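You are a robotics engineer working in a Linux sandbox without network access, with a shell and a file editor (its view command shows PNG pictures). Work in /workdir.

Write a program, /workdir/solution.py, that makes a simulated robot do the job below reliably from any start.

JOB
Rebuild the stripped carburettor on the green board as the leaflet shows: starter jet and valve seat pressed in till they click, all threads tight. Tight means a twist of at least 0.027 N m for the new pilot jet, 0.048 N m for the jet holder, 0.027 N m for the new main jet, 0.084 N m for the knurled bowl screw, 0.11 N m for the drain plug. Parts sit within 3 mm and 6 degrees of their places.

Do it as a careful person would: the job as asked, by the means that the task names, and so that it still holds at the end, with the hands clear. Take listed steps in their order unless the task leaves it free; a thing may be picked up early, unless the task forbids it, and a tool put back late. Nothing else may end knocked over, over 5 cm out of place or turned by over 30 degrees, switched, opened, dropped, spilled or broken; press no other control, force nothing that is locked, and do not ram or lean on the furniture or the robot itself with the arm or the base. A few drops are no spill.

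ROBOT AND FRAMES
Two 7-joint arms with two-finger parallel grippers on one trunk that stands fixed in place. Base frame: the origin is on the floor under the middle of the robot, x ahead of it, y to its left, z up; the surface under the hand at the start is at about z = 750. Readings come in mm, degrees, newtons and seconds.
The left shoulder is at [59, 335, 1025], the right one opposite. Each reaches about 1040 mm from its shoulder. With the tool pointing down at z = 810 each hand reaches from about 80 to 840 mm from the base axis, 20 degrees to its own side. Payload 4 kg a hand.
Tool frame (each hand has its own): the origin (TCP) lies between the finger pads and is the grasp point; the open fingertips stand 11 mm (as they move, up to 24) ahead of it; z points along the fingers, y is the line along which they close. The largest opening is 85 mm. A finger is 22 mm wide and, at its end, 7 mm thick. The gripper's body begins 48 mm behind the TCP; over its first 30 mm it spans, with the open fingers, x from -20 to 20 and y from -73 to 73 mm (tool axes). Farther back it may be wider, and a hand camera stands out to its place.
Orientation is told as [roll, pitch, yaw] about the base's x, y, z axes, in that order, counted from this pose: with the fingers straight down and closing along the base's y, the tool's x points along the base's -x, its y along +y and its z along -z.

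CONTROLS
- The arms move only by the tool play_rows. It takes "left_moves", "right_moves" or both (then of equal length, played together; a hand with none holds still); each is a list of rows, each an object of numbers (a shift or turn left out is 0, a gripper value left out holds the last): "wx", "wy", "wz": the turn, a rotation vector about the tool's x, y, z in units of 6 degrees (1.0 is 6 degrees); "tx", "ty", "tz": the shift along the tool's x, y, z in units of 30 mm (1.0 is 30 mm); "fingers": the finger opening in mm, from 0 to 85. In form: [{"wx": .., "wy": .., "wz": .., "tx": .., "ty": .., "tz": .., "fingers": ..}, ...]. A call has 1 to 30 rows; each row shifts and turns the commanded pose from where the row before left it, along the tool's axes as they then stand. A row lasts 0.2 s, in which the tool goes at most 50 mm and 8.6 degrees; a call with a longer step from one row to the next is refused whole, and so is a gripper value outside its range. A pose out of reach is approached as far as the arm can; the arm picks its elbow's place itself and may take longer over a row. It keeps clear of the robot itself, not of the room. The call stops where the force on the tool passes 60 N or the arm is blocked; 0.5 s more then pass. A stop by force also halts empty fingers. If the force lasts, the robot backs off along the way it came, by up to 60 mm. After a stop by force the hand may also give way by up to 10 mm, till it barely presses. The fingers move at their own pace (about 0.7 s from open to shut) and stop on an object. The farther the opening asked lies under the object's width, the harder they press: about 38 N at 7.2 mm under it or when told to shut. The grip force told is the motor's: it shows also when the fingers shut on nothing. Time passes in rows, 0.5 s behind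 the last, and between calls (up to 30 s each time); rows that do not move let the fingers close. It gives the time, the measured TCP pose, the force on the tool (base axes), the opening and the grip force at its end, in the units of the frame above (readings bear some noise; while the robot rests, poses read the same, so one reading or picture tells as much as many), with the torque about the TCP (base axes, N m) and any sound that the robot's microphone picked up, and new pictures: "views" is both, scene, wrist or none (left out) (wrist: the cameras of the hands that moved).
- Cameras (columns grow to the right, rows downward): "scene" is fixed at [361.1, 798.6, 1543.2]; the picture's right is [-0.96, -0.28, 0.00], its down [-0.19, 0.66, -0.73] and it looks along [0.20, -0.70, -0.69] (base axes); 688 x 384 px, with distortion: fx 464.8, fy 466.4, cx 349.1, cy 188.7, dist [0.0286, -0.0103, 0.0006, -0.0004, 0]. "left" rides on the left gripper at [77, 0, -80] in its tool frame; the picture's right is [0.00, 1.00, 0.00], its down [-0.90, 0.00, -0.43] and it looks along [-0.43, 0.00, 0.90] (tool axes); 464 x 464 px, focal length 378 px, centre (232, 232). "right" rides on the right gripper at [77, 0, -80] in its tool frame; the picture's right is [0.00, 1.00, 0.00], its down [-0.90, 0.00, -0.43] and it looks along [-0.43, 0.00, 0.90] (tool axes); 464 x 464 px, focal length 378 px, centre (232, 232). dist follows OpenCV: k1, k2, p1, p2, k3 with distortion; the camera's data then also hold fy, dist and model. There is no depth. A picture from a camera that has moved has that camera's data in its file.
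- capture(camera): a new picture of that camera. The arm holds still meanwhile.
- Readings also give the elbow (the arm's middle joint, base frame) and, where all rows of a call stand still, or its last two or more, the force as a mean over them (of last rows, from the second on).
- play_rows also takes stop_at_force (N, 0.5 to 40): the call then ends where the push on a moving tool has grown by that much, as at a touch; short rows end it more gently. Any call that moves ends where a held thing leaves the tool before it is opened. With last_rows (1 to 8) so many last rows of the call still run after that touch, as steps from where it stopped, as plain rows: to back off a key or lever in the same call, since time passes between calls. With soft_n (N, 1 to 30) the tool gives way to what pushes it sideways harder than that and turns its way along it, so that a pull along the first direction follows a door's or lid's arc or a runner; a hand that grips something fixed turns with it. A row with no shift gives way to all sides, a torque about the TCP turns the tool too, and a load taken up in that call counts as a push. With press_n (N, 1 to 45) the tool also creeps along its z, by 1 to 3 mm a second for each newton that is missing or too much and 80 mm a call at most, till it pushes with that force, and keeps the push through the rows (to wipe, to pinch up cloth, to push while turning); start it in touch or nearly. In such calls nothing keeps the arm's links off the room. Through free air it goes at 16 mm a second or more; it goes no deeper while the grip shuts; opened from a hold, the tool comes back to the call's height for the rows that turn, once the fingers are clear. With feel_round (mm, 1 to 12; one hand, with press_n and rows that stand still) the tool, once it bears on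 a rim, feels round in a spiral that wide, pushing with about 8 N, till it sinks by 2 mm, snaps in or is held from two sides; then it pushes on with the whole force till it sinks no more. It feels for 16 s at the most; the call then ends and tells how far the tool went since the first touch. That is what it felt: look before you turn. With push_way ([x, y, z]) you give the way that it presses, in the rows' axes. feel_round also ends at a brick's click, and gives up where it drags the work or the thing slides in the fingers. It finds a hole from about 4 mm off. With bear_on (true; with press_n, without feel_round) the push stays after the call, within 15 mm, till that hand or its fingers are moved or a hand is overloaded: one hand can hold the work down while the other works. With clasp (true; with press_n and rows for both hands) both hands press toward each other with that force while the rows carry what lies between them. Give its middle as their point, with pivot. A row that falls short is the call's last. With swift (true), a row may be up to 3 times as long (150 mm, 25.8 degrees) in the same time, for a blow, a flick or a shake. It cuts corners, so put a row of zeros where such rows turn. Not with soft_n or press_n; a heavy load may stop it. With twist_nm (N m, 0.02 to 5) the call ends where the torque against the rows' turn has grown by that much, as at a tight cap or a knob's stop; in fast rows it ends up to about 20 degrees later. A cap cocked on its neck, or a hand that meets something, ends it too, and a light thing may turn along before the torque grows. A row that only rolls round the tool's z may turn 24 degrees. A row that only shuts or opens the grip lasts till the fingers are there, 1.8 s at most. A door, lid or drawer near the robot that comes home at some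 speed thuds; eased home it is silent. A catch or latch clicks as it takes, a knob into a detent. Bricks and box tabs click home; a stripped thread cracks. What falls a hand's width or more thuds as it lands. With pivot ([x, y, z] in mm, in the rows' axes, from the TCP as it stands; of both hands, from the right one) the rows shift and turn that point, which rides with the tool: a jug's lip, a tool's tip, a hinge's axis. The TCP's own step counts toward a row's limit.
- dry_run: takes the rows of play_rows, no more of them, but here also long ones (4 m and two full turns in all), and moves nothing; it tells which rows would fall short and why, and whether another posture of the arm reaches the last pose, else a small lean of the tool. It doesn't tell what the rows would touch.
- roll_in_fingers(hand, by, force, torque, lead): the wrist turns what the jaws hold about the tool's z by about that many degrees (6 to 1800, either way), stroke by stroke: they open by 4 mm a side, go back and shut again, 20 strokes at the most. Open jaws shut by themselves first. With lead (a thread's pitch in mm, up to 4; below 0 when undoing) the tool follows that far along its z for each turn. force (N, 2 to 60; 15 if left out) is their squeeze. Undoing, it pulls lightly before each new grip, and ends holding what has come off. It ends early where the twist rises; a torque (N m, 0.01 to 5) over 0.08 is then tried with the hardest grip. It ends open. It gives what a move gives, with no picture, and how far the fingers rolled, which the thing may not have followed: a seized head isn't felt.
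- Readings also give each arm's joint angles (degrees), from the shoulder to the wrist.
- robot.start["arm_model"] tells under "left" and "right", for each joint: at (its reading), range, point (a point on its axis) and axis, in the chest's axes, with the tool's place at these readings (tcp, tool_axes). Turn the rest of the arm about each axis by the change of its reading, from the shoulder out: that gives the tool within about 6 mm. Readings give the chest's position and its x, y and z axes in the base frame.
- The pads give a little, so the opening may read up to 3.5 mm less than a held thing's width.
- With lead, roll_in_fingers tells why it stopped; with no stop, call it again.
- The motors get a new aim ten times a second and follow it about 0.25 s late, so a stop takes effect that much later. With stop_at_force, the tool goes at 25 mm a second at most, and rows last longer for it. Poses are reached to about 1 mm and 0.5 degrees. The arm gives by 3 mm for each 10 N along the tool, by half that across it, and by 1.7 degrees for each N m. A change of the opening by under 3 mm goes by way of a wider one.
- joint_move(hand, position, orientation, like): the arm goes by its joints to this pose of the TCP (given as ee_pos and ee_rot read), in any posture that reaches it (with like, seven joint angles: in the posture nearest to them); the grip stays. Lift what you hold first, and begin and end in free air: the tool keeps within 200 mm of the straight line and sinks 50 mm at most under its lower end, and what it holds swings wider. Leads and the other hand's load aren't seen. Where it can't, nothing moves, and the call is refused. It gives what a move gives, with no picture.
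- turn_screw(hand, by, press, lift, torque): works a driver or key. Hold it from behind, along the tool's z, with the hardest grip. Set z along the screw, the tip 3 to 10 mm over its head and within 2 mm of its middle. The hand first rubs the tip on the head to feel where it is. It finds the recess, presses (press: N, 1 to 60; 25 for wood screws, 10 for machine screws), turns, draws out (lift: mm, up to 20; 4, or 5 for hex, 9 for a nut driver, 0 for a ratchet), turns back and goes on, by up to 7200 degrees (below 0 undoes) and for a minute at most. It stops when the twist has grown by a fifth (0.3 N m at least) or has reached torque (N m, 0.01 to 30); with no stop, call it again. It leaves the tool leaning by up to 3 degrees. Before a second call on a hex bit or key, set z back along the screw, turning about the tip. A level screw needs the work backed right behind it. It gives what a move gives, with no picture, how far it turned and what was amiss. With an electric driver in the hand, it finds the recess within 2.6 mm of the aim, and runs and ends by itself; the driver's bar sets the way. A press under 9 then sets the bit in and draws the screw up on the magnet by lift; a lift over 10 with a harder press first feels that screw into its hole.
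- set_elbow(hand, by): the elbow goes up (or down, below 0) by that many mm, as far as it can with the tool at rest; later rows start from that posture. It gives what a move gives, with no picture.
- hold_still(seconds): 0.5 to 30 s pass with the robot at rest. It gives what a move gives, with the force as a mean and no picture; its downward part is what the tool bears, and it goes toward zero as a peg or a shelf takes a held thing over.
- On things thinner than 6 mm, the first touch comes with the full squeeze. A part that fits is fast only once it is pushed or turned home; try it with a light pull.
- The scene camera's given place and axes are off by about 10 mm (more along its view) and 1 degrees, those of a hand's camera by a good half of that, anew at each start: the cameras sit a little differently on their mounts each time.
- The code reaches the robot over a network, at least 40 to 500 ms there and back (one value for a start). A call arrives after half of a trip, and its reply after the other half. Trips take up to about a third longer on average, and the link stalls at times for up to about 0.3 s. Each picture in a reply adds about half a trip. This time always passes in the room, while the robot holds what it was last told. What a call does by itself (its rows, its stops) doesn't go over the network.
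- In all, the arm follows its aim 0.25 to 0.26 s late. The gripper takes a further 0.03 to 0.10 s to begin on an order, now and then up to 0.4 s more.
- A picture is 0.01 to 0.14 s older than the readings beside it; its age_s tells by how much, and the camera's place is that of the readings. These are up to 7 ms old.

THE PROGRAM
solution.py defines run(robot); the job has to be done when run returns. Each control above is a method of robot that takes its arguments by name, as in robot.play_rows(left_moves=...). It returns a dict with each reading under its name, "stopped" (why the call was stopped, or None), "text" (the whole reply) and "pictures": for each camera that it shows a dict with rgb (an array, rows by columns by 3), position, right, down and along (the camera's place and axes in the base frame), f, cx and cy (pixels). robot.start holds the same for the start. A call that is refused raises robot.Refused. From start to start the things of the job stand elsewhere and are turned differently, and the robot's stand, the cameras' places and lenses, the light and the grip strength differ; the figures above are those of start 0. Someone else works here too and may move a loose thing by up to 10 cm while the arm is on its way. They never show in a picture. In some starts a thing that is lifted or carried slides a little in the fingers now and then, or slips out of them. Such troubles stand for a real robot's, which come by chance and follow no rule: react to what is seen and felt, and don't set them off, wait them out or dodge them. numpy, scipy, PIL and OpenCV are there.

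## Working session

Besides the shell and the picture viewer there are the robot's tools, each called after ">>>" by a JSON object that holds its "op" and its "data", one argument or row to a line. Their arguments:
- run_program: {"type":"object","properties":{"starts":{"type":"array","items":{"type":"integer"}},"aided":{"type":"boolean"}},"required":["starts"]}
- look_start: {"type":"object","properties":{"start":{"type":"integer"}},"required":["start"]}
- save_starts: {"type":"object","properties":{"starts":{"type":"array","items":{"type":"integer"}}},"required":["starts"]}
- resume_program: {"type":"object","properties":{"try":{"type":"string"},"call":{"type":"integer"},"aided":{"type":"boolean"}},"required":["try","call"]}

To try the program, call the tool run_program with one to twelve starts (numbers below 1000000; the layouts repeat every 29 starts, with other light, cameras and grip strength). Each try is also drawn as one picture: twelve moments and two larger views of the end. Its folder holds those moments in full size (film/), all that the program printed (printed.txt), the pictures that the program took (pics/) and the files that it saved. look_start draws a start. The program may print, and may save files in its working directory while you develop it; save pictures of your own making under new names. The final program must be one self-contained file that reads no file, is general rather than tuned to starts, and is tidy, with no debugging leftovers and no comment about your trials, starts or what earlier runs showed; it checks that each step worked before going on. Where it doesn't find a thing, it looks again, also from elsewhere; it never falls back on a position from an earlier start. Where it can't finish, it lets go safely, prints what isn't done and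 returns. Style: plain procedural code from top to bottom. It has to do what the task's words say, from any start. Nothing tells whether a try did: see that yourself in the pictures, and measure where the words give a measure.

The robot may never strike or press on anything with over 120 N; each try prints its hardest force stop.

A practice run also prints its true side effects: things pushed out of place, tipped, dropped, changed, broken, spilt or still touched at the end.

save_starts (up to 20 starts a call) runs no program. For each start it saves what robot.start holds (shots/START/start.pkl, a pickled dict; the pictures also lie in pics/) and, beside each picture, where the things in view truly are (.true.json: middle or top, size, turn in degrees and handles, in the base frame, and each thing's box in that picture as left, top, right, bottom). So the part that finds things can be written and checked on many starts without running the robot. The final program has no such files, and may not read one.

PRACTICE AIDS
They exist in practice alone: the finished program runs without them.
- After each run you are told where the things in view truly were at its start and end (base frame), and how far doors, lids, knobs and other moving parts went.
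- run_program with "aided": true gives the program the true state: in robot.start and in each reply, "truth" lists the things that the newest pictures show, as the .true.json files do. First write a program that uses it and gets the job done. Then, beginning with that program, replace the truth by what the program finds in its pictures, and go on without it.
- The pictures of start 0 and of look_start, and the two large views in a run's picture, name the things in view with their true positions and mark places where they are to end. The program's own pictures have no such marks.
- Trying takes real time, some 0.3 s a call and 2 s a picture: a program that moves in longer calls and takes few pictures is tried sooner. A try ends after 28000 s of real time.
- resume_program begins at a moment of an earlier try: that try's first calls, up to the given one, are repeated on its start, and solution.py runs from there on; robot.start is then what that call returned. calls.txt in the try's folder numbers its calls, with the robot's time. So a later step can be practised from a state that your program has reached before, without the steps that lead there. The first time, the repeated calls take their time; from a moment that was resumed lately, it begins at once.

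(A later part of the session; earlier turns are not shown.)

>>> {"op": "run_program", "data": {
  "starts": [406,407,409,412,414,416,418,421],
  "aided": true
}}

```text
start 406: the program ran to its end; ended at 586 s after 489 calls; force stops 0; side effects: none; picture: runs/032_start406/film.png
truly, at the start (base frame, mm): stripped carburettor body middle [508.0, -23.0, 830.0], turned 150.0 degrees; float needle middle [661.0, 151.0, 770.0], turned -109.0 degrees; twin float middle [610.0, 263.0, 769.0], turned 177.0 degrees; jet baffle middle [626.0, -50.0, 768.0], turned -175.0 degrees; bowl gasket middle [655.0, -180.0, 772.0], turned -90.0 degrees; washed float bowl middle [484.0, -199.0, 786.0], turned 60.0 degrees; copper washer middle [605.0, -262.0, 772.0], turned -90.0 degrees; intake collar middle [521.0, -285.0, 787.0], turned 180.0 degrees; new pilot jet middle [648.0, 173.0, 769.0], turned 62.0 degrees; starter jet middle [488.0, 129.0, 772.0], turned 110.0 degrees; float valve seat middle [635.0, 47.0, 769.0], turned 62.0 degrees; jet holder middle [643.0, -18.0, 771.0], turned -62.0 degrees; new main jet middle [677.0, 255.0, 768.0], turned 114.0 degrees; drain plug middle [583.0, -335.0, 771.0], turned -56.0 degrees; knurled bowl screw middle [675.0, -262.0, 793.0], turned -90.0 degrees; knurled bowl screw middle [675.0, -307.0, 793.0], turned -90.0 degrees
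truly, at the end (base frame, mm): stripped carburettor body middle [508.0, -23.0, 830.0], turned 150.0 degrees; twin float middle [610.0, 263.0, 769.0], turned 177.0 degrees; copper washer middle [687.0, -33.0, 763.0], turned -118.0 degrees; new pilot jet middle [648.0, 173.0, 769.0], turned 62.0 degrees; starter jet middle [488.0, 129.0, 772.0], turned 110.0 degrees; float valve seat middle [635.0, 47.0, 769.0], turned 62.0 degrees; jet holder middle [643.0, -18.0, 771.0], turned -62.0 degrees; new main jet middle [677.0, 255.0, 768.0], turned 114.0 degrees; knurled bowl screw middle [675.0, -307.0, 793.0], turned -90.0 degrees
truly, parts that move: fuel tap lever turns from 0 (shut) to 90 (open) degrees: 0 at the start, 0 to 0 on the way, 0 at the end
586 The carburettor is rebuilt.

start 407: the program ran to its end; ended at 333 s after 267 calls; force stops 0; side effects: none; picture: runs/032_start407/film.png
truly, at the start (base frame, mm): stripped carburettor body middle [615.0, -44.0, 830.0], turned -90.0 degrees; float needle middle [462.0, -139.0, 758.0], turned 104.0 degrees; twin float middle [485.0, 91.0, 774.0], turned 100.0 degrees; jet baffle middle [621.0, 112.0, 768.0], turned -101.0 degrees; bowl gasket middle [655.0, -180.0, 772.0], turned -90.0 degrees; washed float bowl middle [483.0, -371.0, 779.0], turned -16.0 degrees; copper washer middle [605.0, -262.0, 772.0], turned -90.0 degrees; intake collar middle [521.0, -285.0, 787.0], turned 180.0 degrees; new pilot jet middle [609.0, 73.0, 769.0], turned -84.0 degrees; starter jet middle [488.0, -74.0, 772.0], turned -24.0 degrees; float valve seat middle [458.0, -64.0, 757.0], turned 59.0 degrees; jet holder middle [668.0, 57.0, 771.0], turned 64.0 degrees; new main jet middle [686.0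, 111.0, 768.0], turned 84.0 degrees; drain plug middle [662.0, -383.0, 759.0], turned -83.0 degrees; knurled bowl screw middle [675.0, -262.0, 793.0], turned -90.0 degrees; knurled bowl screw middle [675.0, -307.0, 793.0], turned -90.0 degrees
truly, at the end (base frame, mm): twin float middle [485.0, 91.0, 774.0], turned 100.0 degrees; washed float bowl middle [483.0, -371.0, 779.0], turned -16.0 degrees; intake collar middle [521.0, -285.0, 787.0], turned 180.0 degrees; float valve seat middle [458.0, -64.0, 757.0], turned 59.0 degrees
truly, parts that move: fuel tap lever turns from 0 (shut) to 90 (open) degrees: 0 at the start, 0 to 0 on the way, 0 at the end
333 The carburettor is rebuilt.

start 409: the program ran to its end; ended at 540 s after 517 calls; force stops 0; side effects: none; picture: runs/032_start409/film.png
truly, at the start (base frame, mm): stripped carburettor body middle [665.0, 6.0, 830.0], turned -90.0 degrees; float needle middle [495.0, 49.0, 758.0], turned -44.0 degrees; twin float middle [520.0, 138.0, 774.0], turned 75.0 degrees; jet baffle middle [693.0, 180.0, 768.0], turned 151.0 degrees; bowl gasket middle [705.0, -130.0, 772.0], turned -90.0 degrees; washed float bowl middle [554.0, 3.0, 786.0], turned 94.0 degrees; copper washer middle [655.0, -212.0, 772.0], turned -90.0 degrees; intake collar middle [571.0, -235.0, 787.0], turned 180.0 degrees; new pilot jet middle [606.0, 322.0, 757.0], turned 90.0 degrees; starter jet middle [722.0, 298.0, 772.0], turned 152.0 degrees; float valve seat middle [704.0, 91.0, 769.0], turned 38.0 degrees; jet holder middle [519.0, 293.0, 771.0], turned 98.0 degrees; new main jet middle [545.0, -132.0, 768.0], turned 39.0 degrees; drain plug middle [575.0, -103.0, 771.0], turned 18.0 degrees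; knurled bowl screw middle [725.0, -212.0, 793.0], turned -90.0 degrees; knurled bowl screw middle [725.0, -257.0, 793.0], turned -90.0 degrees
truly, at the end (base frame, mm): stripped carburettor body middle [665.0, 6.0, 830.0], turned -90.0 degrees; twin float middle [520.0, 138.0, 774.0], turned 75.0 degrees; jet baffle middle [693.0, 180.0, 768.0], turned 151.0 degrees; bowl gasket middle [705.0, -130.0, 772.0], turned -90.0 degrees; washed float bowl middle [554.0, 3.0, 786.0], turned 94.0 degrees; copper washer middle [533.0, -90.0, 763.0], turned -151.0 degrees; intake collar middle [570.0, -236.0, 787.0], turned 176.0 degrees; new pilot jet middle [606.0, 322.0, 757.0], turned 90.0 degrees; starter jet middle [722.0, 298.0, 772.0], turned 152.0 degrees; float valve seat middle [704.0, 91.0, 769.0], turned 38.0 degrees; jet holder middle [519.0, 293.0, 771.0], turned 98.0 degrees; drain plug middle [575.0, -103.0, 771.0], turned 18.0 degrees; knurled bowl screw middle [725.0, -212.0, 793.0], turned -90.0 degrees; knurled bowl screw middle [725.0, -257.0, 793.0], turned -90.0 degrees
truly, parts that move: fuel tap lever turns from 0 (shut) to 90 (open) degrees: 0 at the start, 0 to 0 on the way, 0 at the end
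540 The carburettor is rebuilt.

start 412: the program ran to its end; ended at 600 s after 309 calls; force stops 0; side effects: none; picture: runs/032_start412/film.png
truly, at the start (base frame, mm): stripped carburettor body middle [581.0, 19.0, 830.0], turned -121.0 degrees; float needle middle [565.0, 317.0, 758.0], turned 7.0 degrees; twin float middle [708.0, 197.0, 774.0], turned -70.0 degrees; jet baffle middle [691.0, 137.0, 768.0], turned -16.0 degrees; bowl gasket middle [705.0, -130.0, 772.0], turned -90.0 degrees; washed float bowl middle [558.0, -317.0, 781.0], turned 57.0 degrees; copper washer middle [655.0, -212.0, 772.0], turned -90.0 degrees; intake collar middle [571.0, -235.0, 787.0], turned 180.0 degrees; new pilot jet middle [683.0, -41.0, 769.0], turned -165.0 degrees; starter jet middle [538.0, 265.0, 772.0], turned 159.0 degrees; float valve seat middle [557.0, 216.0, 769.0], turned 142.0 degrees; jet holder middle [717.0, 290.0, 771.0], turned 176.0 degrees; new main jet middle [486.0, -201.0, 756.0], turned -145.0 degrees; drain plug middle [645.0, -351.0, 759.0], turned -120.0 degrees; knurled bowl screw middle [725.0, -212.0, 793.0], turned -90.0 degrees; knurled bowl screw middle [725.0, -257.0, 793.0], turned -90.0 degrees
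truly, at the end (base frame, mm): stripped carburettor body middle [580.0, 19.0, 830.0], turned -121.0 degrees; float needle middle [565.0, 317.0, 758.0], turned 7.0 degrees; twin float middle [708.0, 196.0, 774.0], turned -70.0 degrees; jet baffle middle [691.0, 137.0, 768.0], turned -16.0 degrees; bowl gasket middle [583.0, 23.0, 867.0], turned -121.0 degrees; washed float bowl middle [583.0, 22.0, 891.0], turned 59.0 degrees; copper washer middle [655.0, -212.0, 772.0], turned -90.0 degrees; intake collar middle [571.0, -235.0, 787.0], turned 180.0 degrees; starter jet middle [538.0, 265.0, 772.0], turned 159.0 degrees; float valve seat middle [557.0, 216.0, 769.0], turned 142.0 degrees; jet holder middle [717.0, 290.0, 771.0], turned 176.0 degrees; drain plug middle [645.0, -351.0, 759.0], turned -120.0 degrees; knurled bowl screw middle [559.0, -17.0, 891.0], turned -56.0 degrees; knurled bowl screw middle [606.0, 62.0, 891.0], turned 132.0 degrees
truly, parts that move: fuel tap lever turns from 0 (shut) to 90 (open) degrees: 0 at the start, 0 to 0 on the way, 0 at the end
178 Trouble with the first screw: forced drop.
389 Trouble with the second screw: forced drop.
600 The carburettor is rebuilt.

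start 414: the program ran to its end; ended at 796 s after 369 calls; force stops 0; side effects: none; picture: runs/032_start414/film.png
truly, at the start (base frame, mm): stripped carburettor body middle [665.0, -44.0, 830.0], turned -90.0 degrees; float needle middle [696.0, 98.0, 770.0], turned 61.0 degrees; twin float middle [519.0, 46.0, 774.0], turned 60.0 degrees; jet baffle middle [730.0, 158.0, 768.0], turned 146.0 degrees; bowl gasket middle [705.0, -180.0, 772.0], turned -90.0 degrees; washed float bowl middle [542.0, -210.0, 786.0], turned 166.0 degrees; copper washer middle [655.0, -262.0, 772.0], turned -90.0 degrees; intake collar middle [571.0, -285.0, 787.0], turned 180.0 degrees; new pilot jet middle [490.0, 159.0, 757.0], turned 55.0 degrees; starter jet middle [528.0, -117.0, 772.0], turned 80.0 degrees; float valve seat middle [621.0, 180.0, 769.0], turned -155.0 degrees; jet holder middle [698.0, 129.0, 771.0], turned -52.0 degrees; new main jet middle [517.0, 272.0, 756.0], turned 57.0 degrees; drain plug middle [530.0, -361.0, 759.0], turned 166.0 degrees; knurled bowl screw middle [725.0, -262.0, 793.0], turned -90.0 degrees; knurled bowl screw middle [725.0, -307.0, 793.0], turned -90.0 degrees
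truly, at the end (base frame, mm): stripped carburettor body middle [629.0, -36.0, 830.0], turned -91.0 degrees; twin float middle [518.0, 46.0, 774.0], turned 60.0 degrees; jet baffle middle [730.0, 158.0, 768.0], turned 146.0 degrees; bowl gasket middle [630.0, -32.0, 867.0], turned -91.0 degrees; washed float bowl middle [630.0, -32.0, 891.0], turned 89.0 degrees; copper washer middle [655.0, -262.0, 772.0], turned -90.0 degrees; intake collar middle [571.0, -285.0, 787.0], turned 180.0 degrees; starter jet middle [528.0, -117.0, 772.0], turned 80.0 degrees; float valve seat middle [621.0, 180.0, 769.0], turned -155.0 degrees; jet holder middle [698.0, 129.0, 771.0], turned -52.0 degrees; drain plug middle [530.0, -361.0, 759.0], turned 166.0 degrees; knurled bowl screw middle [629.0, -78.0, 891.0], turned 58.0 degrees; knurled bowl screw middle [630.0, 14.0, 891.0], turned -146.0 degrees
truly, parts that move: fuel tap lever turns from 0 (shut) to 90 (open) degrees: 0 at the start, 0 to 0 on the way, 0 at the end
235 Trouble with the first screw: forced drop.
496 Trouble with the second screw: forced drop.
796 The carburettor is rebuilt.

start 416: the program ran to its end; ended at 794 s after 411 calls; force stops 0; side effects: none; picture: runs/032_start416/film.png
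truly, at the start (base frame, mm): stripped carburettor body middle [665.0, 56.0, 830.0], turned -90.0 degrees; float needle middle [564.0, 346.0, 770.0], turned 121.0 degrees; twin float middle [708.0, 351.0, 774.0], turned 32.0 degrees; jet baffle middle [605.0, 154.0, 768.0], turned 88.0 degrees; bowl gasket middle [705.0, -80.0, 772.0], turned -90.0 degrees; washed float bowl middle [563.0, -89.0, 786.0], turned 38.0 degrees; copper washer middle [655.0, -162.0, 772.0], turned -90.0 degrees; intake collar middle [571.0, -185.0, 787.0], turned 180.0 degrees; new pilot jet middle [534.0, 32.0, 769.0], turned -116.0 degrees; starter jet middle [732.0, 213.0, 772.0], turned 155.0 degrees; float valve seat middle [722.0, 175.0, 769.0], turned -75.0 degrees; jet holder middle [610.0, 296.0, 771.0], turned 42.0 degrees; new main jet middle [531.0, 282.0, 768.0], turned -16.0 degrees; drain plug middle [503.0, -195.0, 759.0], turned -90.0 degrees; knurled bowl screw middle [725.0, -162.0, 793.0], turned -90.0 degrees; knurled bowl screw middle [725.0, -207.0, 793.0], turned -90.0 degrees
truly, at the end (base frame, mm): float needle middle [564.0, 346.0, 770.0], turned 121.0 degrees; twin float middle [708.0, 351.0, 774.0], turned 32.0 degrees
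truly, parts that move: fuel tap lever turns from 0 (shut) to 90 (open) degrees: 0 at the start, 0 to 0 on the way, 0 at the end
122 Trouble with the gasket: stopped in row 5 (right hand): the held thing left the tool; the commanded pose is now the measured one.
306 Trouble with the gasket: it was not found.
530 Trouble with the gasket: it was not found.
748 Trouble with the gasket: it was not found.
748 Trouble with the gasket: dev time limit.
748 Trouble with the gasket: dev time limit.
748 Trouble with the gasket: dev time limit.
748 Trouble with the gasket: dev time limit.
794 The carburettor is rebuilt.

start 418: the program ran to its end; ended at 737 s after 419 calls; force stops 0; side effects: none; picture: runs/032_start418/film.png
truly, at the start (base frame, mm): stripped carburettor body middle [615.0, 6.0, 830.0], turned -90.0 degrees; float needle middle [530.0, 4.0, 770.0], turned 137.0 degrees; twin float middle [641.0, 359.0, 762.0], turned -40.0 degrees; jet baffle middle [452.0, 166.0, 756.0], turned 96.0 degrees; bowl gasket middle [655.0, -130.0, 772.0], turned -90.0 degrees; washed float bowl middle [558.0, -131.0, 786.0], turned -90.0 degrees; copper washer middle [605.0, -212.0, 772.0], turned -90.0 degrees; intake collar middle [521.0, -235.0, 787.0], turned 180.0 degrees; new pilot jet middle [435.0, 92.0, 757.0], turned 106.0 degrees; starter jet middle [661.0, 204.0, 772.0], turned 105.0 degrees; float valve seat middle [518.0, 306.0, 769.0], turned -139.0 degrees; jet holder middle [495.0, 81.0, 771.0], turned -115.0 degrees; new main jet middle [484.0, -120.0, 768.0], turned -107.0 degrees; drain plug middle [626.0, -340.0, 759.0], turned 61.0 degrees; knurled bowl screw middle [675.0, -212.0, 793.0], turned -90.0 degrees; knurled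 bowl screw middle [675.0, -257.0, 793.0], turned -90.0 degrees
truly, at the end (base frame, mm): stripped carburettor body middle [615.0, 6.0, 830.0], turned -90.0 degrees; twin float middle [641.0, 359.0, 762.0], turned -40.0 degrees; jet baffle middle [452.0, 166.0, 756.0], turned 96.0 degrees; bowl gasket middle [615.0, 10.0, 867.0], turned -90.0 degrees; washed float bowl middle [615.0, 9.0, 891.0], turned -90.0 degrees; copper washer middle [605.0, -212.0, 772.0], turned -90.0 degrees; intake collar middle [521.0, -235.0, 787.0], turned 180.0 degrees; new pilot jet middle [435.0, 92.0, 757.0], turned 106.0 degrees; float valve seat middle [518.0, 306.0, 769.0], turned -139.0 degrees; jet holder middle [495.0, 81.0, 771.0], turned -115.0 degrees; new main jet middle [484.0, -120.0, 768.0], turned -107.0 degrees; drain plug middle [626.0, -340.0, 759.0], turned 61.0 degrees; knurled bowl screw middle [675.0, -257.0, 793.0], turned -90.0 degrees
truly, parts that move: fuel tap lever turns from 0 (shut) to 90 (open) degrees: 0 at the start, 0 to 0 on the way, 0 at the end
296 Trouble with the gasket: it does not go in.
452 Trouble with the first screw: forced drop.
737 The carburettor is rebuilt.

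start 421: the program ran to its end; ended at 661 s after 390 calls; force stops 0; side effects: none; picture: runs/032_start421/film.png
truly, at the start (base frame, mm): stripped carburettor body middle [715.0, -94.0, 830.0], turned -90.0 degrees; float needle middle [772.0, 90.0, 770.0], turned 71.0 degrees; twin float middle [682.0, 259.0, 762.0], turned -15.0 degrees; jet baffle middle [549.0, 124.0, 756.0], turned 44.0 degrees; bowl gasket middle [755.0, -230.0, 772.0], turned -90.0 degrees; washed float bowl middle [658.0, -231.0, 786.0], turned -90.0 degrees; copper washer middle [705.0, -312.0, 772.0], turned -90.0 degrees; intake collar middle [621.0, -335.0, 787.0], turned 180.0 degrees; new pilot jet middle [744.0, 19.0, 769.0], turned -119.0 degrees; starter jet middle [591.0, 129.0, 772.0], turned 20.0 degrees; float valve seat middle [584.0, 14.0, 769.0], turned 60.0 degrees; jet holder middle [668.0, 49.0, 771.0], turned -59.0 degrees; new main jet middle [596.0, -110.0, 768.0], turned 14.0 degrees; drain plug middle [645.0, -417.0, 759.0], turned 93.0 degrees; knurled bowl screw middle [775.0, -312.0, 793.0], turned -90.0 degrees; knurled bowl screw middle [775.0, -357.0, 793.0], turned -90.0 degrees
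truly, at the end (base frame, mm): stripped carburettor body middle [675.0, -106.0, 830.0], turned -90.0 degrees; twin float middle [682.0, 259.0, 762.0], turned -15.0 degrees; jet baffle middle [549.0, 124.0, 756.0], turned 44.0 degrees; bowl gasket middle [675.0, -102.0, 867.0], turned -91.0 degrees; washed float bowl middle [675.0, -102.0, 892.0], turned -90.0 degrees; intake collar middle [621.0, -335.0, 787.0], turned 180.0 degrees; starter jet middle [591.0, 129.0, 772.0], turned 20.0 degrees; float valve seat middle [584.0, 14.0, 769.0], turned 60.0 degrees; jet holder middle [668.0, 49.0, 771.0], turned -59.0 degrees; drain plug middle [645.0, -417.0, 759.0], turned 93.0 degrees; knurled bowl screw middle [758.0, -305.0, 766.0], turned -44.0 degrees; knurled bowl screw middle [775.0, -357.0, 793.0], turned -90.0 degrees
truly, parts that move: fuel tap lever turns from 0 (shut) to 90 (open) degrees: 0 at the start, 0 to 0 on the way, 0 at the end
195 Trouble with the first screw: forced drop.
649 Trouble with the first screw: stopped in row 3 (right hand): the held thing left the tool; the commanded pose is now the measured one.
649 Trouble with the first screw: dev time limit.
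649 Trouble with the first screw: dev time limit.
649 Trouble with the first screw: dev time limit.
649 Trouble with the first screw: dev time limit.
649 Trouble with the first screw: dev time limit.
649 Trouble with the first screw: dev time limit.
661 The carburettor is rebuilt.
```

```bash
cd /workdir; ls; cat lg; for s in 406 409 407; do echo == $s; W=220 ./lg $s | grep -E "TEST|GOT|MISSED" | head -40; done
```

```text
lg
mk
pics
runs
shots
solution.py
src
start0
tools
v
#!/bin/sh
d=$(ls -d /workdir/runs/*_start$1 | tail -1)
echo "== $d"; cut -c1-${W:-260} $d/log.txt | sed 's/  */ /g; s/\[ /[/g; s/ \]/]/g; s/array//g'
== 406
 131.1 TEST (0, 0, 2) 0.86 touch z 762.0 w 24.4 g 0.1 Fz 0.4; shut z 762.6 w 15.8 g 1.7 Fz 2.9; lifted z 781.4 w 14.9 g 0.0 Fz 0.2; (([694., -25., 763.]), 0) MISSED
 145.0 TEST (0, 0, 3) 0.86 touch z 761.6 w 23.8 g 0.1 Fz 1.1; shut z 763.3 w 14.3 g 1.0 Fz 2.1; lifted z 781.2 w 14.1 g 0.1 Fz 0.5; (([695., -25., 763.]), 0) MISSED
 159.0 TEST (15, 2.5, 2) 0.85 touch z 761.8 w 24.2 g 0.1 Fz 1.3; shut z 761.9 w 16.4 g 2.3 Fz 0.9; lifted z 780.6 w 16.4 g 2.1 Fz -0.4; (([695., -25., 782.]), 0) GOT
 177.1 TEST (15, 2.5, 4.5) 0.82 touch z 761.8 w 24.5 g 0.2 Fz 0.6; shut z 763.6 w 12.5 g 0.9 Fz 4.7; lifted z 781.1 w 12.5 g 0.1 Fz -0.1; (([692., -28., 763.]), 0) MISSED
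 201.4 TEST (30, 1, 4.5) 0.81 touch z 761.9 w 23.8 g 0.7 Fz 0.7; shut z 763.8 w 12.5 g 0.5 Fz 2.1; lifted z 781.0 w 12.0 g 0.0 Fz 0.4; (([691., -31., 763.]), 0) MISSED
 213.9 TEST (45, 0, 2) 0.82 touch z 762.0 w 24.0 g 0.1 Fz 0.1; shut z 762.0 w 16.6 g 3.6 Fz -0.4; lifted z 780.7 w 16.6 g 3.5 Fz -0.2; (([690., -30., 783.]), 0) GOT
 230.3 TEST (45, 0, 4.5) 0.83 touch z 761.9 w 24.6 g 0.1 Fz 0.5; shut z 761.9 w 16.4 g 7.7 Fz -0.5; lifted z 781.6 w 16.4 g 7.6 Fz 1.2; (([692., -32., 783.]), 0) GOT
 247.7 TEST (57, -0.5, 2) 0.78 touch z 761.8 w 24.2 g 0.1 Fz 0.7; shut z 761.9 w 16.8 g 2.9 Fz 0.9; lifted z 780.4 w 16.8 g 3.3 Fz 0.8; (([691., -32., 782.]), 0) GOT
 261.8 TEST (57, -0.5, 4.5) 0.78 touch z 761.7 w 23.4 g 0.1 Fz 0.9; shut z 761.8 w 16.8 g 10.1 Fz 0.0; lifted z 780.9 w 16.8 g 10.0 Fz 0.8; (([691., -31., 782.]), 0) GOT
 281.9 TEST (-15, 2.5, 2) 0.80 touch z 761.9 w 24.6 g 0.1 Fz 1.4; shut z 762.0 w 15.9 g 1.0 Fz -0.5; lifted z 780.1 w 14.9 g 0.1 Fz -0.6; (([691., -30., 763.]), 0) MISSED
 309.6 TEST (0, 0, 1) 0.84 touch z 761.7 w 23.9 g 0.0 Fz 0.5; shut z 763.4 w 15.7 g 1.3 Fz 2.5; lifted z 781.4 w 15.2 g 0.0 Fz -0.5; (([690., -29., 763.]), 0) MISSED
 321.3 TEST (0, 0, 2) 0.85 touch z 761.9 w 24.0 g 0.0 Fz 0.3; shut z 763.5 w 13.6 g 1.3 Fz 3.1; lifted z 781.7 w 15.2 g 0.0 Fz -0.1; (([688., -30., 763.]), 0) MISSED
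 334.4 TEST (0, 0, 3) 0.85 touch z 761.7 w 24.2 g 0.1 Fz 0.5; shut z 763.6 w 15.2 g 1.5 Fz 3.2; lifted z 780.5 w 14.2 g 0.0 Fz -0.2; (([687., -30., 763.]), 0) MISSED
 350.9 TEST (15, 2.5, 2) 0.83 touch z 761.9 w 23.8 g 0.0 Fz -0.1; shut z 761.9 w 16.6 g 3.0 Fz 0.7; lifted z 782.0 w 16.6 g 3.4 Fz 0.3; (([687., -30., 783.]), 0) GOT
 393.8 TEST (30, 1, 4.5) 0.77 touch z 761.7 w 23.8 g 0.0 Fz 0.2; shut z 762.0 w 16.3 g 7.5 Fz 0.6; lifted z 781.2 w 16.3 g 8.1 Fz 0.1; (([689., -30., 782.]), 0) GOT
 412.3 TEST (45, 0, 2) 0.82 touch z 761.9 w 24.6 g 0.1 Fz 0.7; shut z 761.9 w 17.0 g 4.9 Fz -0.2; lifted z 781.3 w 17.0 g 4.1 Fz -0.8; (([689., -32., 783.]), 0) GOT
 429.5 TEST (45, 0, 4.5) 0.82 touch z 761.9 w 24.2 g 1.0 Fz 0.9; shut z 761.8 w 16.5 g 8.4 Fz 1.1; lifted z 782.3 w 16.5 g 8.2 Fz 0.0; (([688., -33., 783.]), 0) GOT
 449.8 TEST (-15, 2.5, 2) 0.80 touch z 761.8 w 23.8 g 0.2 Fz 0.8; shut z 762.2 w 15.7 g 0.3 Fz 1.2; lifted z 781.4 w 15.5 g 0.1 Fz -1.0; (([687., -33., 763.]), 0) MISSED
 464.3 TEST (-30, 1, 4.5) 0.76 touch z 761.8 w 24.0 g 0.0 Fz 0.6; shut z 762.6 w 12.9 g 0.5 Fz 2.1; lifted z 781.3 w 12.6 g 0.1 Fz 0.8; (([685., -30., 763.]), 0) MISSED
 479.3 TEST (0, 0, 1) 0.85 touch z 761.6 w 24.4 g 0.1 Fz 0.6; shut z 761.8 w 16.9 g 0.3 Fz 1.0; lifted z 782.3 w 16.4 g 0.0 Fz -1.0; (([685., -30., 763.]), 0) MISSED
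 494.0 TEST (0, 0, 2) 0.85 touch z 761.8 w 24.4 g 0.0 Fz 1.4; shut z 763.8 w 13.4 g 0.4 Fz 3.3; lifted z 781.7 w 14.9 g 0.1 Fz 0.5; (([686., -29., 763.]), 0) MISSED
 506.6 TEST (0, 0, 3) 0.84 touch z 761.8 w 23.9 g 0.1 Fz 0.8; shut z 763.6 w 11.0 g 0.0 Fz 2.6; lifted z 781.4 w 14.0 g 0.1 Fz -0.8; (([687., -29., 763.]), 0) MISSED
 518.0 TEST (15, 2.5, 2) 0.83 touch z 761.9 w 24.0 g 0.0 Fz 1.4; shut z 762.7 w 15.4 g 0.6 Fz 2.7; lifted z 781.2 w 15.2 g 0.0 Fz -0.4; (([686., -30., 763.]), 0) MISSED
 530.7 TEST (15, 2.5, 4.5) 0.83 touch z 762.0 w 24.0 g 0.1 Fz 1.1; shut z 763.2 w 13.0 g 1.2 Fz 2.5; lifted z 781.0 w 12.1 g 0.1 Fz -1.3; (([686., -31., 763.]), 0) MISSED
 554.8 TEST (30, 1, 4.5) 0.77 touch z 761.9 w 24.3 g 0.0 Fz 1.5; shut z 762.2 w 16.5 g 8.3 Fz 1.8; lifted z 780.2 w 16.5 g 8.5 Fz 0.6; (([685., -32., 781.]), 0) GOT
 572.3 TEST (45, 0, 2) 0.82 touch z 761.9 w 24.2 g 0.3 Fz 1.2; shut z 761.8 w 17.1 g 4.6 Fz -0.2; lifted z 782.1 w 17.1 g 4.4 Fz 1.2; (([687., -33., 783.]), 0) GOT
== 409
 111.6 TEST (15, 2.5, 4.5) 0.82 touch z 761.7 w 23.9 g 0.1 Fz 0.8; shut z 763.3 w 13.0 g 1.6 Fz 2.7; lifted z 781.0 w 12.0 g 0.0 Fz 1.2; (([536., -80., 763.]), 0) MISSED
 131.3 TEST (30, 1, 4.5) 0.84 touch z 761.9 w 24.0 g 0.1 Fz 0.8; shut z 763.5 w 12.1 g 0.0 Fz 3.9; lifted z 781.3 w 12.1 g 0.1 Fz -0.7; (([539., -85., 763.]), 0) MISSED
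 143.4 TEST (45, 0, 2) 0.89 touch z 762.1 w 24.2 g 0.0 Fz 0.6; shut z 762.1 w 16.8 g 3.5 Fz 1.0; lifted z 781.1 w 16.8 g 3.1 Fz -0.6; (([538., -85., 782.]), 0) GOT
 156.2 TEST (45, 0, 4.5) 0.88 touch z 761.9 w 24.5 g 0.1 Fz 0.9; shut z 761.9 w 16.9 g 13.6 Fz 0.6; lifted z 782.2 w 16.9 g 13.5 Fz 0.1; (([538., -84., 783.]), 0) GOT
 168.6 TEST (57, -0.5, 2) 0.52 touch z 762.1 w 24.0 g 0.1 Fz 1.3; shut z 762.1 w 16.7 g 3.7 Fz 0.3; lifted z 781.5 w 16.7 g 3.6 Fz -0.1; (([535., -85., 783.]), 0) GOT
 178.7 TEST (57, -0.5, 4.5) 0.80 touch z 761.9 w 24.4 g 0.1 Fz 1.7; shut z 761.9 w 16.8 g 11.3 Fz 0.4; lifted z 781.9 w 16.8 g 11.9 Fz -0.7; (([535., -84., 783.]), 0) GOT
 193.5 TEST (-15, 2.5, 2) 0.81 touch z 761.9 w 24.0 g 0.2 Fz 0.0; shut z 762.1 w 16.2 g 1.8 Fz 1.0; lifted z 781.3 w 14.9 g 0.1 Fz 0.1; (([536., -85., 763.]), 0) MISSED
 205.8 TEST (-30, 1, 4.5) 0.79 touch z 761.9 w 24.1 g 0.7 Fz -0.3; shut z 762.1 w 16.5 g 10.0 Fz 1.8; lifted z 781.4 w 16.5 g 10.4 Fz 0.0; (([537., -85., 782.]), 2) GOT
 220.7 TEST (0, 0, 1) 0.83 touch z 761.8 w 23.8 g 0.0 Fz -0.4; shut z 762.9 w 15.8 g 0.3 Fz 2.5; lifted z 780.9 w 15.8 g 0.0 Fz -0.6; (([535., -86., 763.]), 0) MISSED
 235.7 TEST (0, 0, 2) 0.83 touch z 761.7 w 23.5 g 0.0 Fz 0.9; shut z 763.3 w 14.9 g 0.1 Fz 2.9; lifted z 781.8 w 14.2 g 0.0 Fz -0.3; (([535., -86., 763.]), 0) MISSED
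 249.8 TEST (0, 0, 3) 0.83 touch z 762.0 w 23.7 g 0.8 Fz 0.6; shut z 763.5 w 13.6 g 0.2 Fz 3.7; lifted z 781.1 w 13.6 g 0.0 Fz -0.4; (([535., -86., 763.]), 0) MISSED
 261.4 TEST (15, 2.5, 2) 0.80 touch z 761.9 w 23.7 g 0.3 Fz -0.1; shut z 762.6 w 15.5 g 1.7 Fz 2.7; lifted z 781.3 w 14.9 g 0.0 Fz -0.7; (([535., -87., 763.]), 0) MISSED
 282.1 TEST (30, 1, 2) 0.83 touch z 761.8 w 23.7 g 0.0 Fz 0.7; shut z 762.0 w 16.2 g 2.2 Fz 0.6; lifted z 781.4 w 14.9 g 0.1 Fz -0.6; (([533., -88., 763.]), 0) MISSED
 293.6 TEST (30, 1, 4.5) 0.83 touch z 761.8 w 24.0 g 0.0 Fz 1.2; shut z 762.1 w 16.3 g 9.7 Fz 1.6; lifted z 781.9 w 16.3 g 9.6 Fz -0.7; (([532., -89., 783.]), 1) GOT
 308.5 TEST (45, 0, 2) 0.58 touch z 761.8 w 24.3 g 0.2 Fz 0.7; shut z 761.9 w 16.7 g 5.3 Fz 1.0; lifted z 781.1 w 16.7 g 6.3 Fz 0.1; (([533., -89., 782.]), 0) GOT
 322.6 TEST (45, 0, 4.5) 0.79 touch z 761.8 w 23.7 g 0.1 Fz 0.4; shut z 761.8 w 16.7 g 11.1 Fz -0.1; lifted z 780.9 w 16.7 g 11.1 Fz -0.5; (([533., -88., 782.]), 0) GOT
 334.4 TEST (57, -0.5, 2) 0.41 touch z 761.9 w 23.4 g 0.0 Fz 1.1; shut z 761.9 w 16.6 g 5.1 Fz 0.6; lifted z 781.3 w 16.6 g 4.7 Fz -0.4; (([533., -86., 782.]), 0) GOT
 344.3 TEST (57, -0.5, 4.5) 0.84 touch z 762.1 w 24.2 g 0.0 Fz 1.6; shut z 762.1 w 16.4 g 11.0 Fz -0.4; lifted z 781.7 w 16.4 g 11.6 Fz -0.1; (([532., -86., 783.]), 0) GOT
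 359.2 TEST (-15, 2.5, 2) 0.81 touch z 761.9 w 23.9 g 0.5 Fz 0.4; shut z 762.6 w 15.6 g 1.1 Fz 2.8; lifted z 781.8 w 14.8 g 0.0 Fz -0.6; (([532., -87., 763.]), 0) MISSED
 370.7 TEST (-30, 1, 4.5) 0.79 touch z 761.9 w 24.3 g 0.1 Fz -0.3; shut z 761.8 w 12.3 g 0.1 Fz 2.6; lifted z 780.8 w 12.1 g 0.1 Fz -0.5; (([538., -89., 763.]), 0) MISSED
 382.7 TEST (0, 0, 1) 0.82 touch z 761.8 w 24.1 g 0.0 Fz 0.6; shut z 762.4 w 16.2 g 0.1 Fz 1.6; lifted z 781.4 w 15.9 g 0.1 Fz -0.2; (([538., -88., 763.]), 0) MISSED
 389.9 TEST (0, 0, 2) 0.84 touch z 761.9 w 24.0 g 0.1 Fz 0.4; shut z 763.4 w 13.1 g 0.3 Fz 3.4; lifted z 782.0 w 14.8 g 0.1 Fz -0.8; (([538., -89., 763.]), 0) MISSED
 404.8 TEST (0, 0, 3) 0.82 touch z 762.0 w 24.1 g 0.0 Fz 0.3; shut z 763.6 w 13.8 g 0.1 Fz 3.4; lifted z 782.3 w 13.8 g 0.2 Fz 0.8; (([538., -88., 763.]), 0) MISSED
 416.2 TEST (15, 2.5, 2) 0.79 touch z 762.1 w 24.0 g 0.1 Fz 0.7; shut z 762.4 w 15.4 g 1.2 Fz 2.4; lifted z 781.5 w 14.7 g 0.1 Fz 1.1; (([537., -89., 763.]), 0) MISSED
 425.9 TEST (15, 2.5, 4.5) 0.78 touch z 762.0 w 24.0 g 0.1 Fz 0.6; shut z 763.5 w 11.1 g 0.3 Fz 1.8; lifted z 782.0 w 12.2 g 0.1 Fz -1.0; (([536., -89., 763.]), 0) MISSED
 459.8 TEST (45, 0, 2) 0.57 touch z 761.7 w 24.4 g 0.0 Fz 1.0; shut z 762.3 w 16.3 g 3.7 Fz 1.3; lifted z 782.3 w 16.3 g 2.7 Fz 0.7; (([534., -91., 783.]), 1) GOT
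 473.1 TEST (45, 0, 4.5) 0.52 touch z 761.8 w 24.1 g 0.0 Fz 0.4; shut z 762.2 w 16.8 g 10.1 Fz 0.5; lifted z 781.7 w 16.8 g 9.9 Fz 0.9; (([534., -89., 783.]), 2) GOT
 485.8 TEST (57, -0.5, 2) 0.55 touch z 762.1 w 23.6 g 0.0 Fz 0.9; shut z 762.0 w 16.7 g 5.1 Fz 0.6; lifted z 781.9 w 16.7 g 4.9 Fz -0.4; (([535., -88., 783.]), 0) GOT
 499.1 TEST (57, -0.5, 4.5) 0.60 touch z 761.9 w 24.3 g 0.2 Fz 0.1; shut z 762.0 w 17.0 g 13.7 Fz -1.0; lifted z 781.8 w 17.0 g 13.7 Fz -0.3; (([534., -88., 783.]), 0) GOT
 515.3 TEST (-15, 2.5, 2) 0.82 touch z 761.8 w 23.7 g 0.0 Fz 0.1; shut z 762.0 w 16.2 g 1.4 Fz 0.7; lifted z 781.3 w 15.1 g 0.0 Fz -0.6; (([534., -90., 763.]), 0) MISSED
== 407
 138.9 TEST (15, 5, 2) 0.82 touch z 762.1 w 66.3 g 0.1 Fz 0.5; shut z 762.2 w 58.7 g 3.4 Fz 5.0; lifted z 779.1 w 58.7 g 3.3 Fz -0.9; (([516., -180., 780.]), 0) GOT
 153.6 TEST (15, 5, 4.5) 0.79 touch z 761.9 w 66.3 g 0.7 Fz 0.4; shut z 762.2 w 58.7 g 13.2 Fz 4.1; lifted z 779.0 w 58.7 g 13.1 Fz 0.2; (([515., -179., 780.]), 0) GOT
 167.4 TEST (30, 5, 4.5) 0.80 touch z 762.0 w 66.6 g 0.2 Fz 0.6; shut z 762.1 w 58.8 g 16.1 Fz 4.0; lifted z 780.4 w 58.8 g 12.5 Fz 0.7; (([514., -180., 782.]), 0) GOT
 179.9 TEST (0, 0, 2) 0.84 touch z 762.1 w 67.1 g 0.2 Fz -0.7; shut z 761.9 w 58.5 g 2.2 Fz 5.0; lifted z 779.0 w 57.8 g 0.0 Fz 0.3; (([514., -177., 763.]), 0) MISSED
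 218.1 TEST (15, 5, 2) 0.84 touch z 762.1 w 66.4 g 0.0 Fz 0.1; shut z 761.9 w 58.8 g 3.3 Fz 4.2; lifted z 780.2 w 58.8 g 3.2 Fz -0.7; (([556., -200., 782.]), 0) GOT
 232.9 TEST (15, 5, 4.5) 0.83 touch z 762.1 w 67.0 g 0.2 Fz 0.5; shut z 762.1 w 58.8 g 14.0 Fz 5.6; lifted z 778.4 w 58.8 g 13.4 Fz 0.0; (([555., -199., 780.]), 0) GOT
 249.3 TEST (30, 5, 4.5) 0.80 touch z 762.0 w 66.7 g 0.0 Fz 0.1; shut z 762.2 w 58.9 g 12.7 Fz 5.0; lifted z 781.4 w 58.9 g 12.9 Fz 0.6; (([554., -199., 783.]), 0) GOT
 294.2 TEST (0, 0, 50) 0.85 touch z 761.9 w 66.5 g 0.4 Fz 0.5; shut z 761.8 w 9.7 g 0.2 Fz 11.8; lifted z 773.0 w 9.7 g 0.1 Fz -0.3; (([557., -156., 763.]), 0) MISSED
 322.5 TEST (15, 5, 4.5) 0.81 touch z 762.1 w 66.7 g 0.3 Fz 0.6; shut z 761.9 w 58.7 g 12.0 Fz 4.5; lifted z 779.6 w 58.7 g 12.1 Fz -0.9; (([558., -155., 780.]), 0) GOT
```

```bash
cd /workdir; wc -l src/*; cat src/dev_drop.py
```

```text
   240 src/10_base.py
   158 src/20_shapes.py
   115 src/25_models.py
   195 src/30_vision.py
    37 src/40_world.py
   289 src/50_search.py
   227 src/60_travel.py
   273 src/70_plan.py
   413 src/80_handle.py
    89 src/dev_collect.py
    79 src/dev_drop.py
    87 src/dev_log.py
    38 src/dev_survey.py
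   212 src/dev_util.py
    41 src/dev_x.py
    57 src/dev_x2.py
  2550 total

# ---- forced drops (development only)
EXP={
 'w':(['copper washer'],[]),
 's':(['gasket','float bowl','first screw','second screw'],['first screw','second screw']),
 'g':(['gasket'],[]),
 'p':(['pilot jet','valve seat','jet holder'],[]),
 'd':(['float bowl','copper washer','drain plug'],['drain plug']),
}
WHICH={406:'w',409:'w',410:'w',407:'g'}
ONLY,DROPS=EXP[WHICH.get(START,'s')]; DROPS=list(DROPS)
RNG=np.random.default_rng(START); LIMIT=620
_fit_part=fit_part
def fit_part(name):
    if name not in ONLY: return True
    if WHICH.get(START,'s') in 'wg': washer(name); return True
    if WHICH.get(START)=='p' and likeliest(state['guesses'])[name]['pose'][2,2]>.9: return True
    t=state['now']['t']; r=t<LIMIT-100 and _fit_part(name); log('RESULT',name,r,'%.0fs'%(state['now']['t']-t))
    if not r: let_go()
    return True
PLUCKS=[3 if WHICH.get(START)=='p' else 0]
_plan_relay=plan_relay
def plan_relay(name,pose,reserved=()):
    if PLUCKS[0] and abs(pose[2,2])<.5:
        PLUCKS[0]-=1; bp=best_poses; want=(45,90,60)[PLUCKS[0]]; lean=(0,20,40)[(PLUCKS[0]+START)%3]
        def only(poses,gaps,*a):
            if len(poses)==1 and (abs(abs(90-angle_between(poses[0][:3,1],pose[:3,2]))-want)>9 or abs(angle_between(poses[0][:3,2],-Z)-lean)>5): return {}
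            return bp(poses,gaps,*a)
        globals()['best_poses']=only
        try: r=plan_plucking(name,pose,free_places(name)[PLUCKS[0]])
        finally: globals()['best_poses']=bp
        log('PLUCK',want,lean,r and (r['width'],r['gap']))
        if r: return r
    return _plan_relay(name,pose,reserved)
_insert=insert
def insert(way):
    hand,name=way['hand'],way['name']
    if name in DROPS:
        DROPS.remove(name)
        move(hand,raised(hand,tool(hand))); goal=raised(hand,way['target']@inverse(way['grip'])); w=way_through(hand,[goal],10)
        move(hand,w[int(len(w)*RNG.uniform(.15,.65))]); log('DROP',name,tool(hand)[:3,3])
        try: set_fingers(hand,open_width(name))
        except Trouble: pass
        try: set_fingers(hand,0)
        except Trouble: pass
        raise Trouble('forced drop')
    return _insert(way)
_find=find
def find(name):
    if state['now']['t']>LIMIT: raise Trouble('dev time limit')
    return _find(name)
_recover=recover
def recover(name):
    if state['now']['t']>LIMIT: raise Trouble('dev time limit')
    return _recover(name)
def washer(n):
    W=GRIPS[n][0]; place=[p for p in free_places(n) if p[1,3]<0 and p[2,3]>756][0]
    way=pick_up(n,lambda pose: plan(n,pose,spins(shifted(place,3*Z),15 if W<20 else 180),both_ways(n,[(0,upright_hold(n,0,0))]))); h=way['hand']
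    put_down(h,way['target']); pose=shifted(way['target'],(762-way['target'][2,3])*Z); state['guesses']=[g for g in state['guesses'] if g['name']!=n]
    def st(tag): return '%s z %.1f w %.1f g %.1f Fz %.1f;'%(tag,apply(tool(h),[(x,0,fingertip(opening(h))) for x in(-11,11)])[:,2].min(),opening(h),state['now'][h+'_grip_force'],F(h)[2])
    tests=[(0,0,1),(0,0,2),(0,0,3),(15,2.5,2),(15,2.5,4.5),(30,1,2),(30,1,4.5),(45,0,2),(45,0,4.5),(57,-.5,2),(57,-.5,4.5),(-15,2.5,2),(-30,1,4.5)]
    if n=='gasket': tests=[(0,0,2),(0,0,4.5),(0,0,50),(15,5,2),(15,5,4.5),(30,5,4.5),(45,0,4.5),(45,0,50)]
    tests=tests[START%5:]+tests+tests
    for lean,u,sq in tests:
        try:
            if state['now']['t']>LIMIT-60: break
            axes=pointing_down(0,lean); low=-11*np.sign(lean); way_u=unit(axes[:,0]*[1,1,0])*np.sign(low)
            hold=frame(u*way_u*(lean!=0)+2*Z-axes@[low,0,fingertip(W)] if lean else (2+fingertip(W))*Z,axes)
            b=best_poses([p@hold for p in spins(pose,15 if W<20 else 180)],(W+7,),obstacles(n),25*Z)
            if h not in b: log('no pose',lean); continue
            goal=b[h][1]; travel(h,shifted(goal,25*Z),W+7); settle(h,shifted(goal,25*Z)); v=look(h); t=tcentre(n)
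            if t[0][2]>765: log('gone',t); break
            m,p2=refine([v],n,frame([*t[0][:2],762],pose[:3,:3]),[1,1,.1,.1,.1,3 if W>20 else .1],[])
            goal=p2@inverse(pose)@goal; pose=p2
            move(h,goal); settle(h,goal); advance(h,-Z,6,2); a=st('touch'); set_fingers(h,W+3.5); set_fingers(h,W-sq); a+=st(' shut')
            rise(h,20); a+=st(' lifted'); look(h); t=tcentre(n); log('TEST',(lean,u,sq),'%.2f'%m,a,t[:2],'GOT' if t[0][2]>770 else 'MISSED')
            if t[0][2]>770:
                move(h,shifted(goal,-1*Z)); set_fingers(h,W+7); rise(h,25)
        except Trouble as e: log('trouble',(lean,u,sq),e)
```

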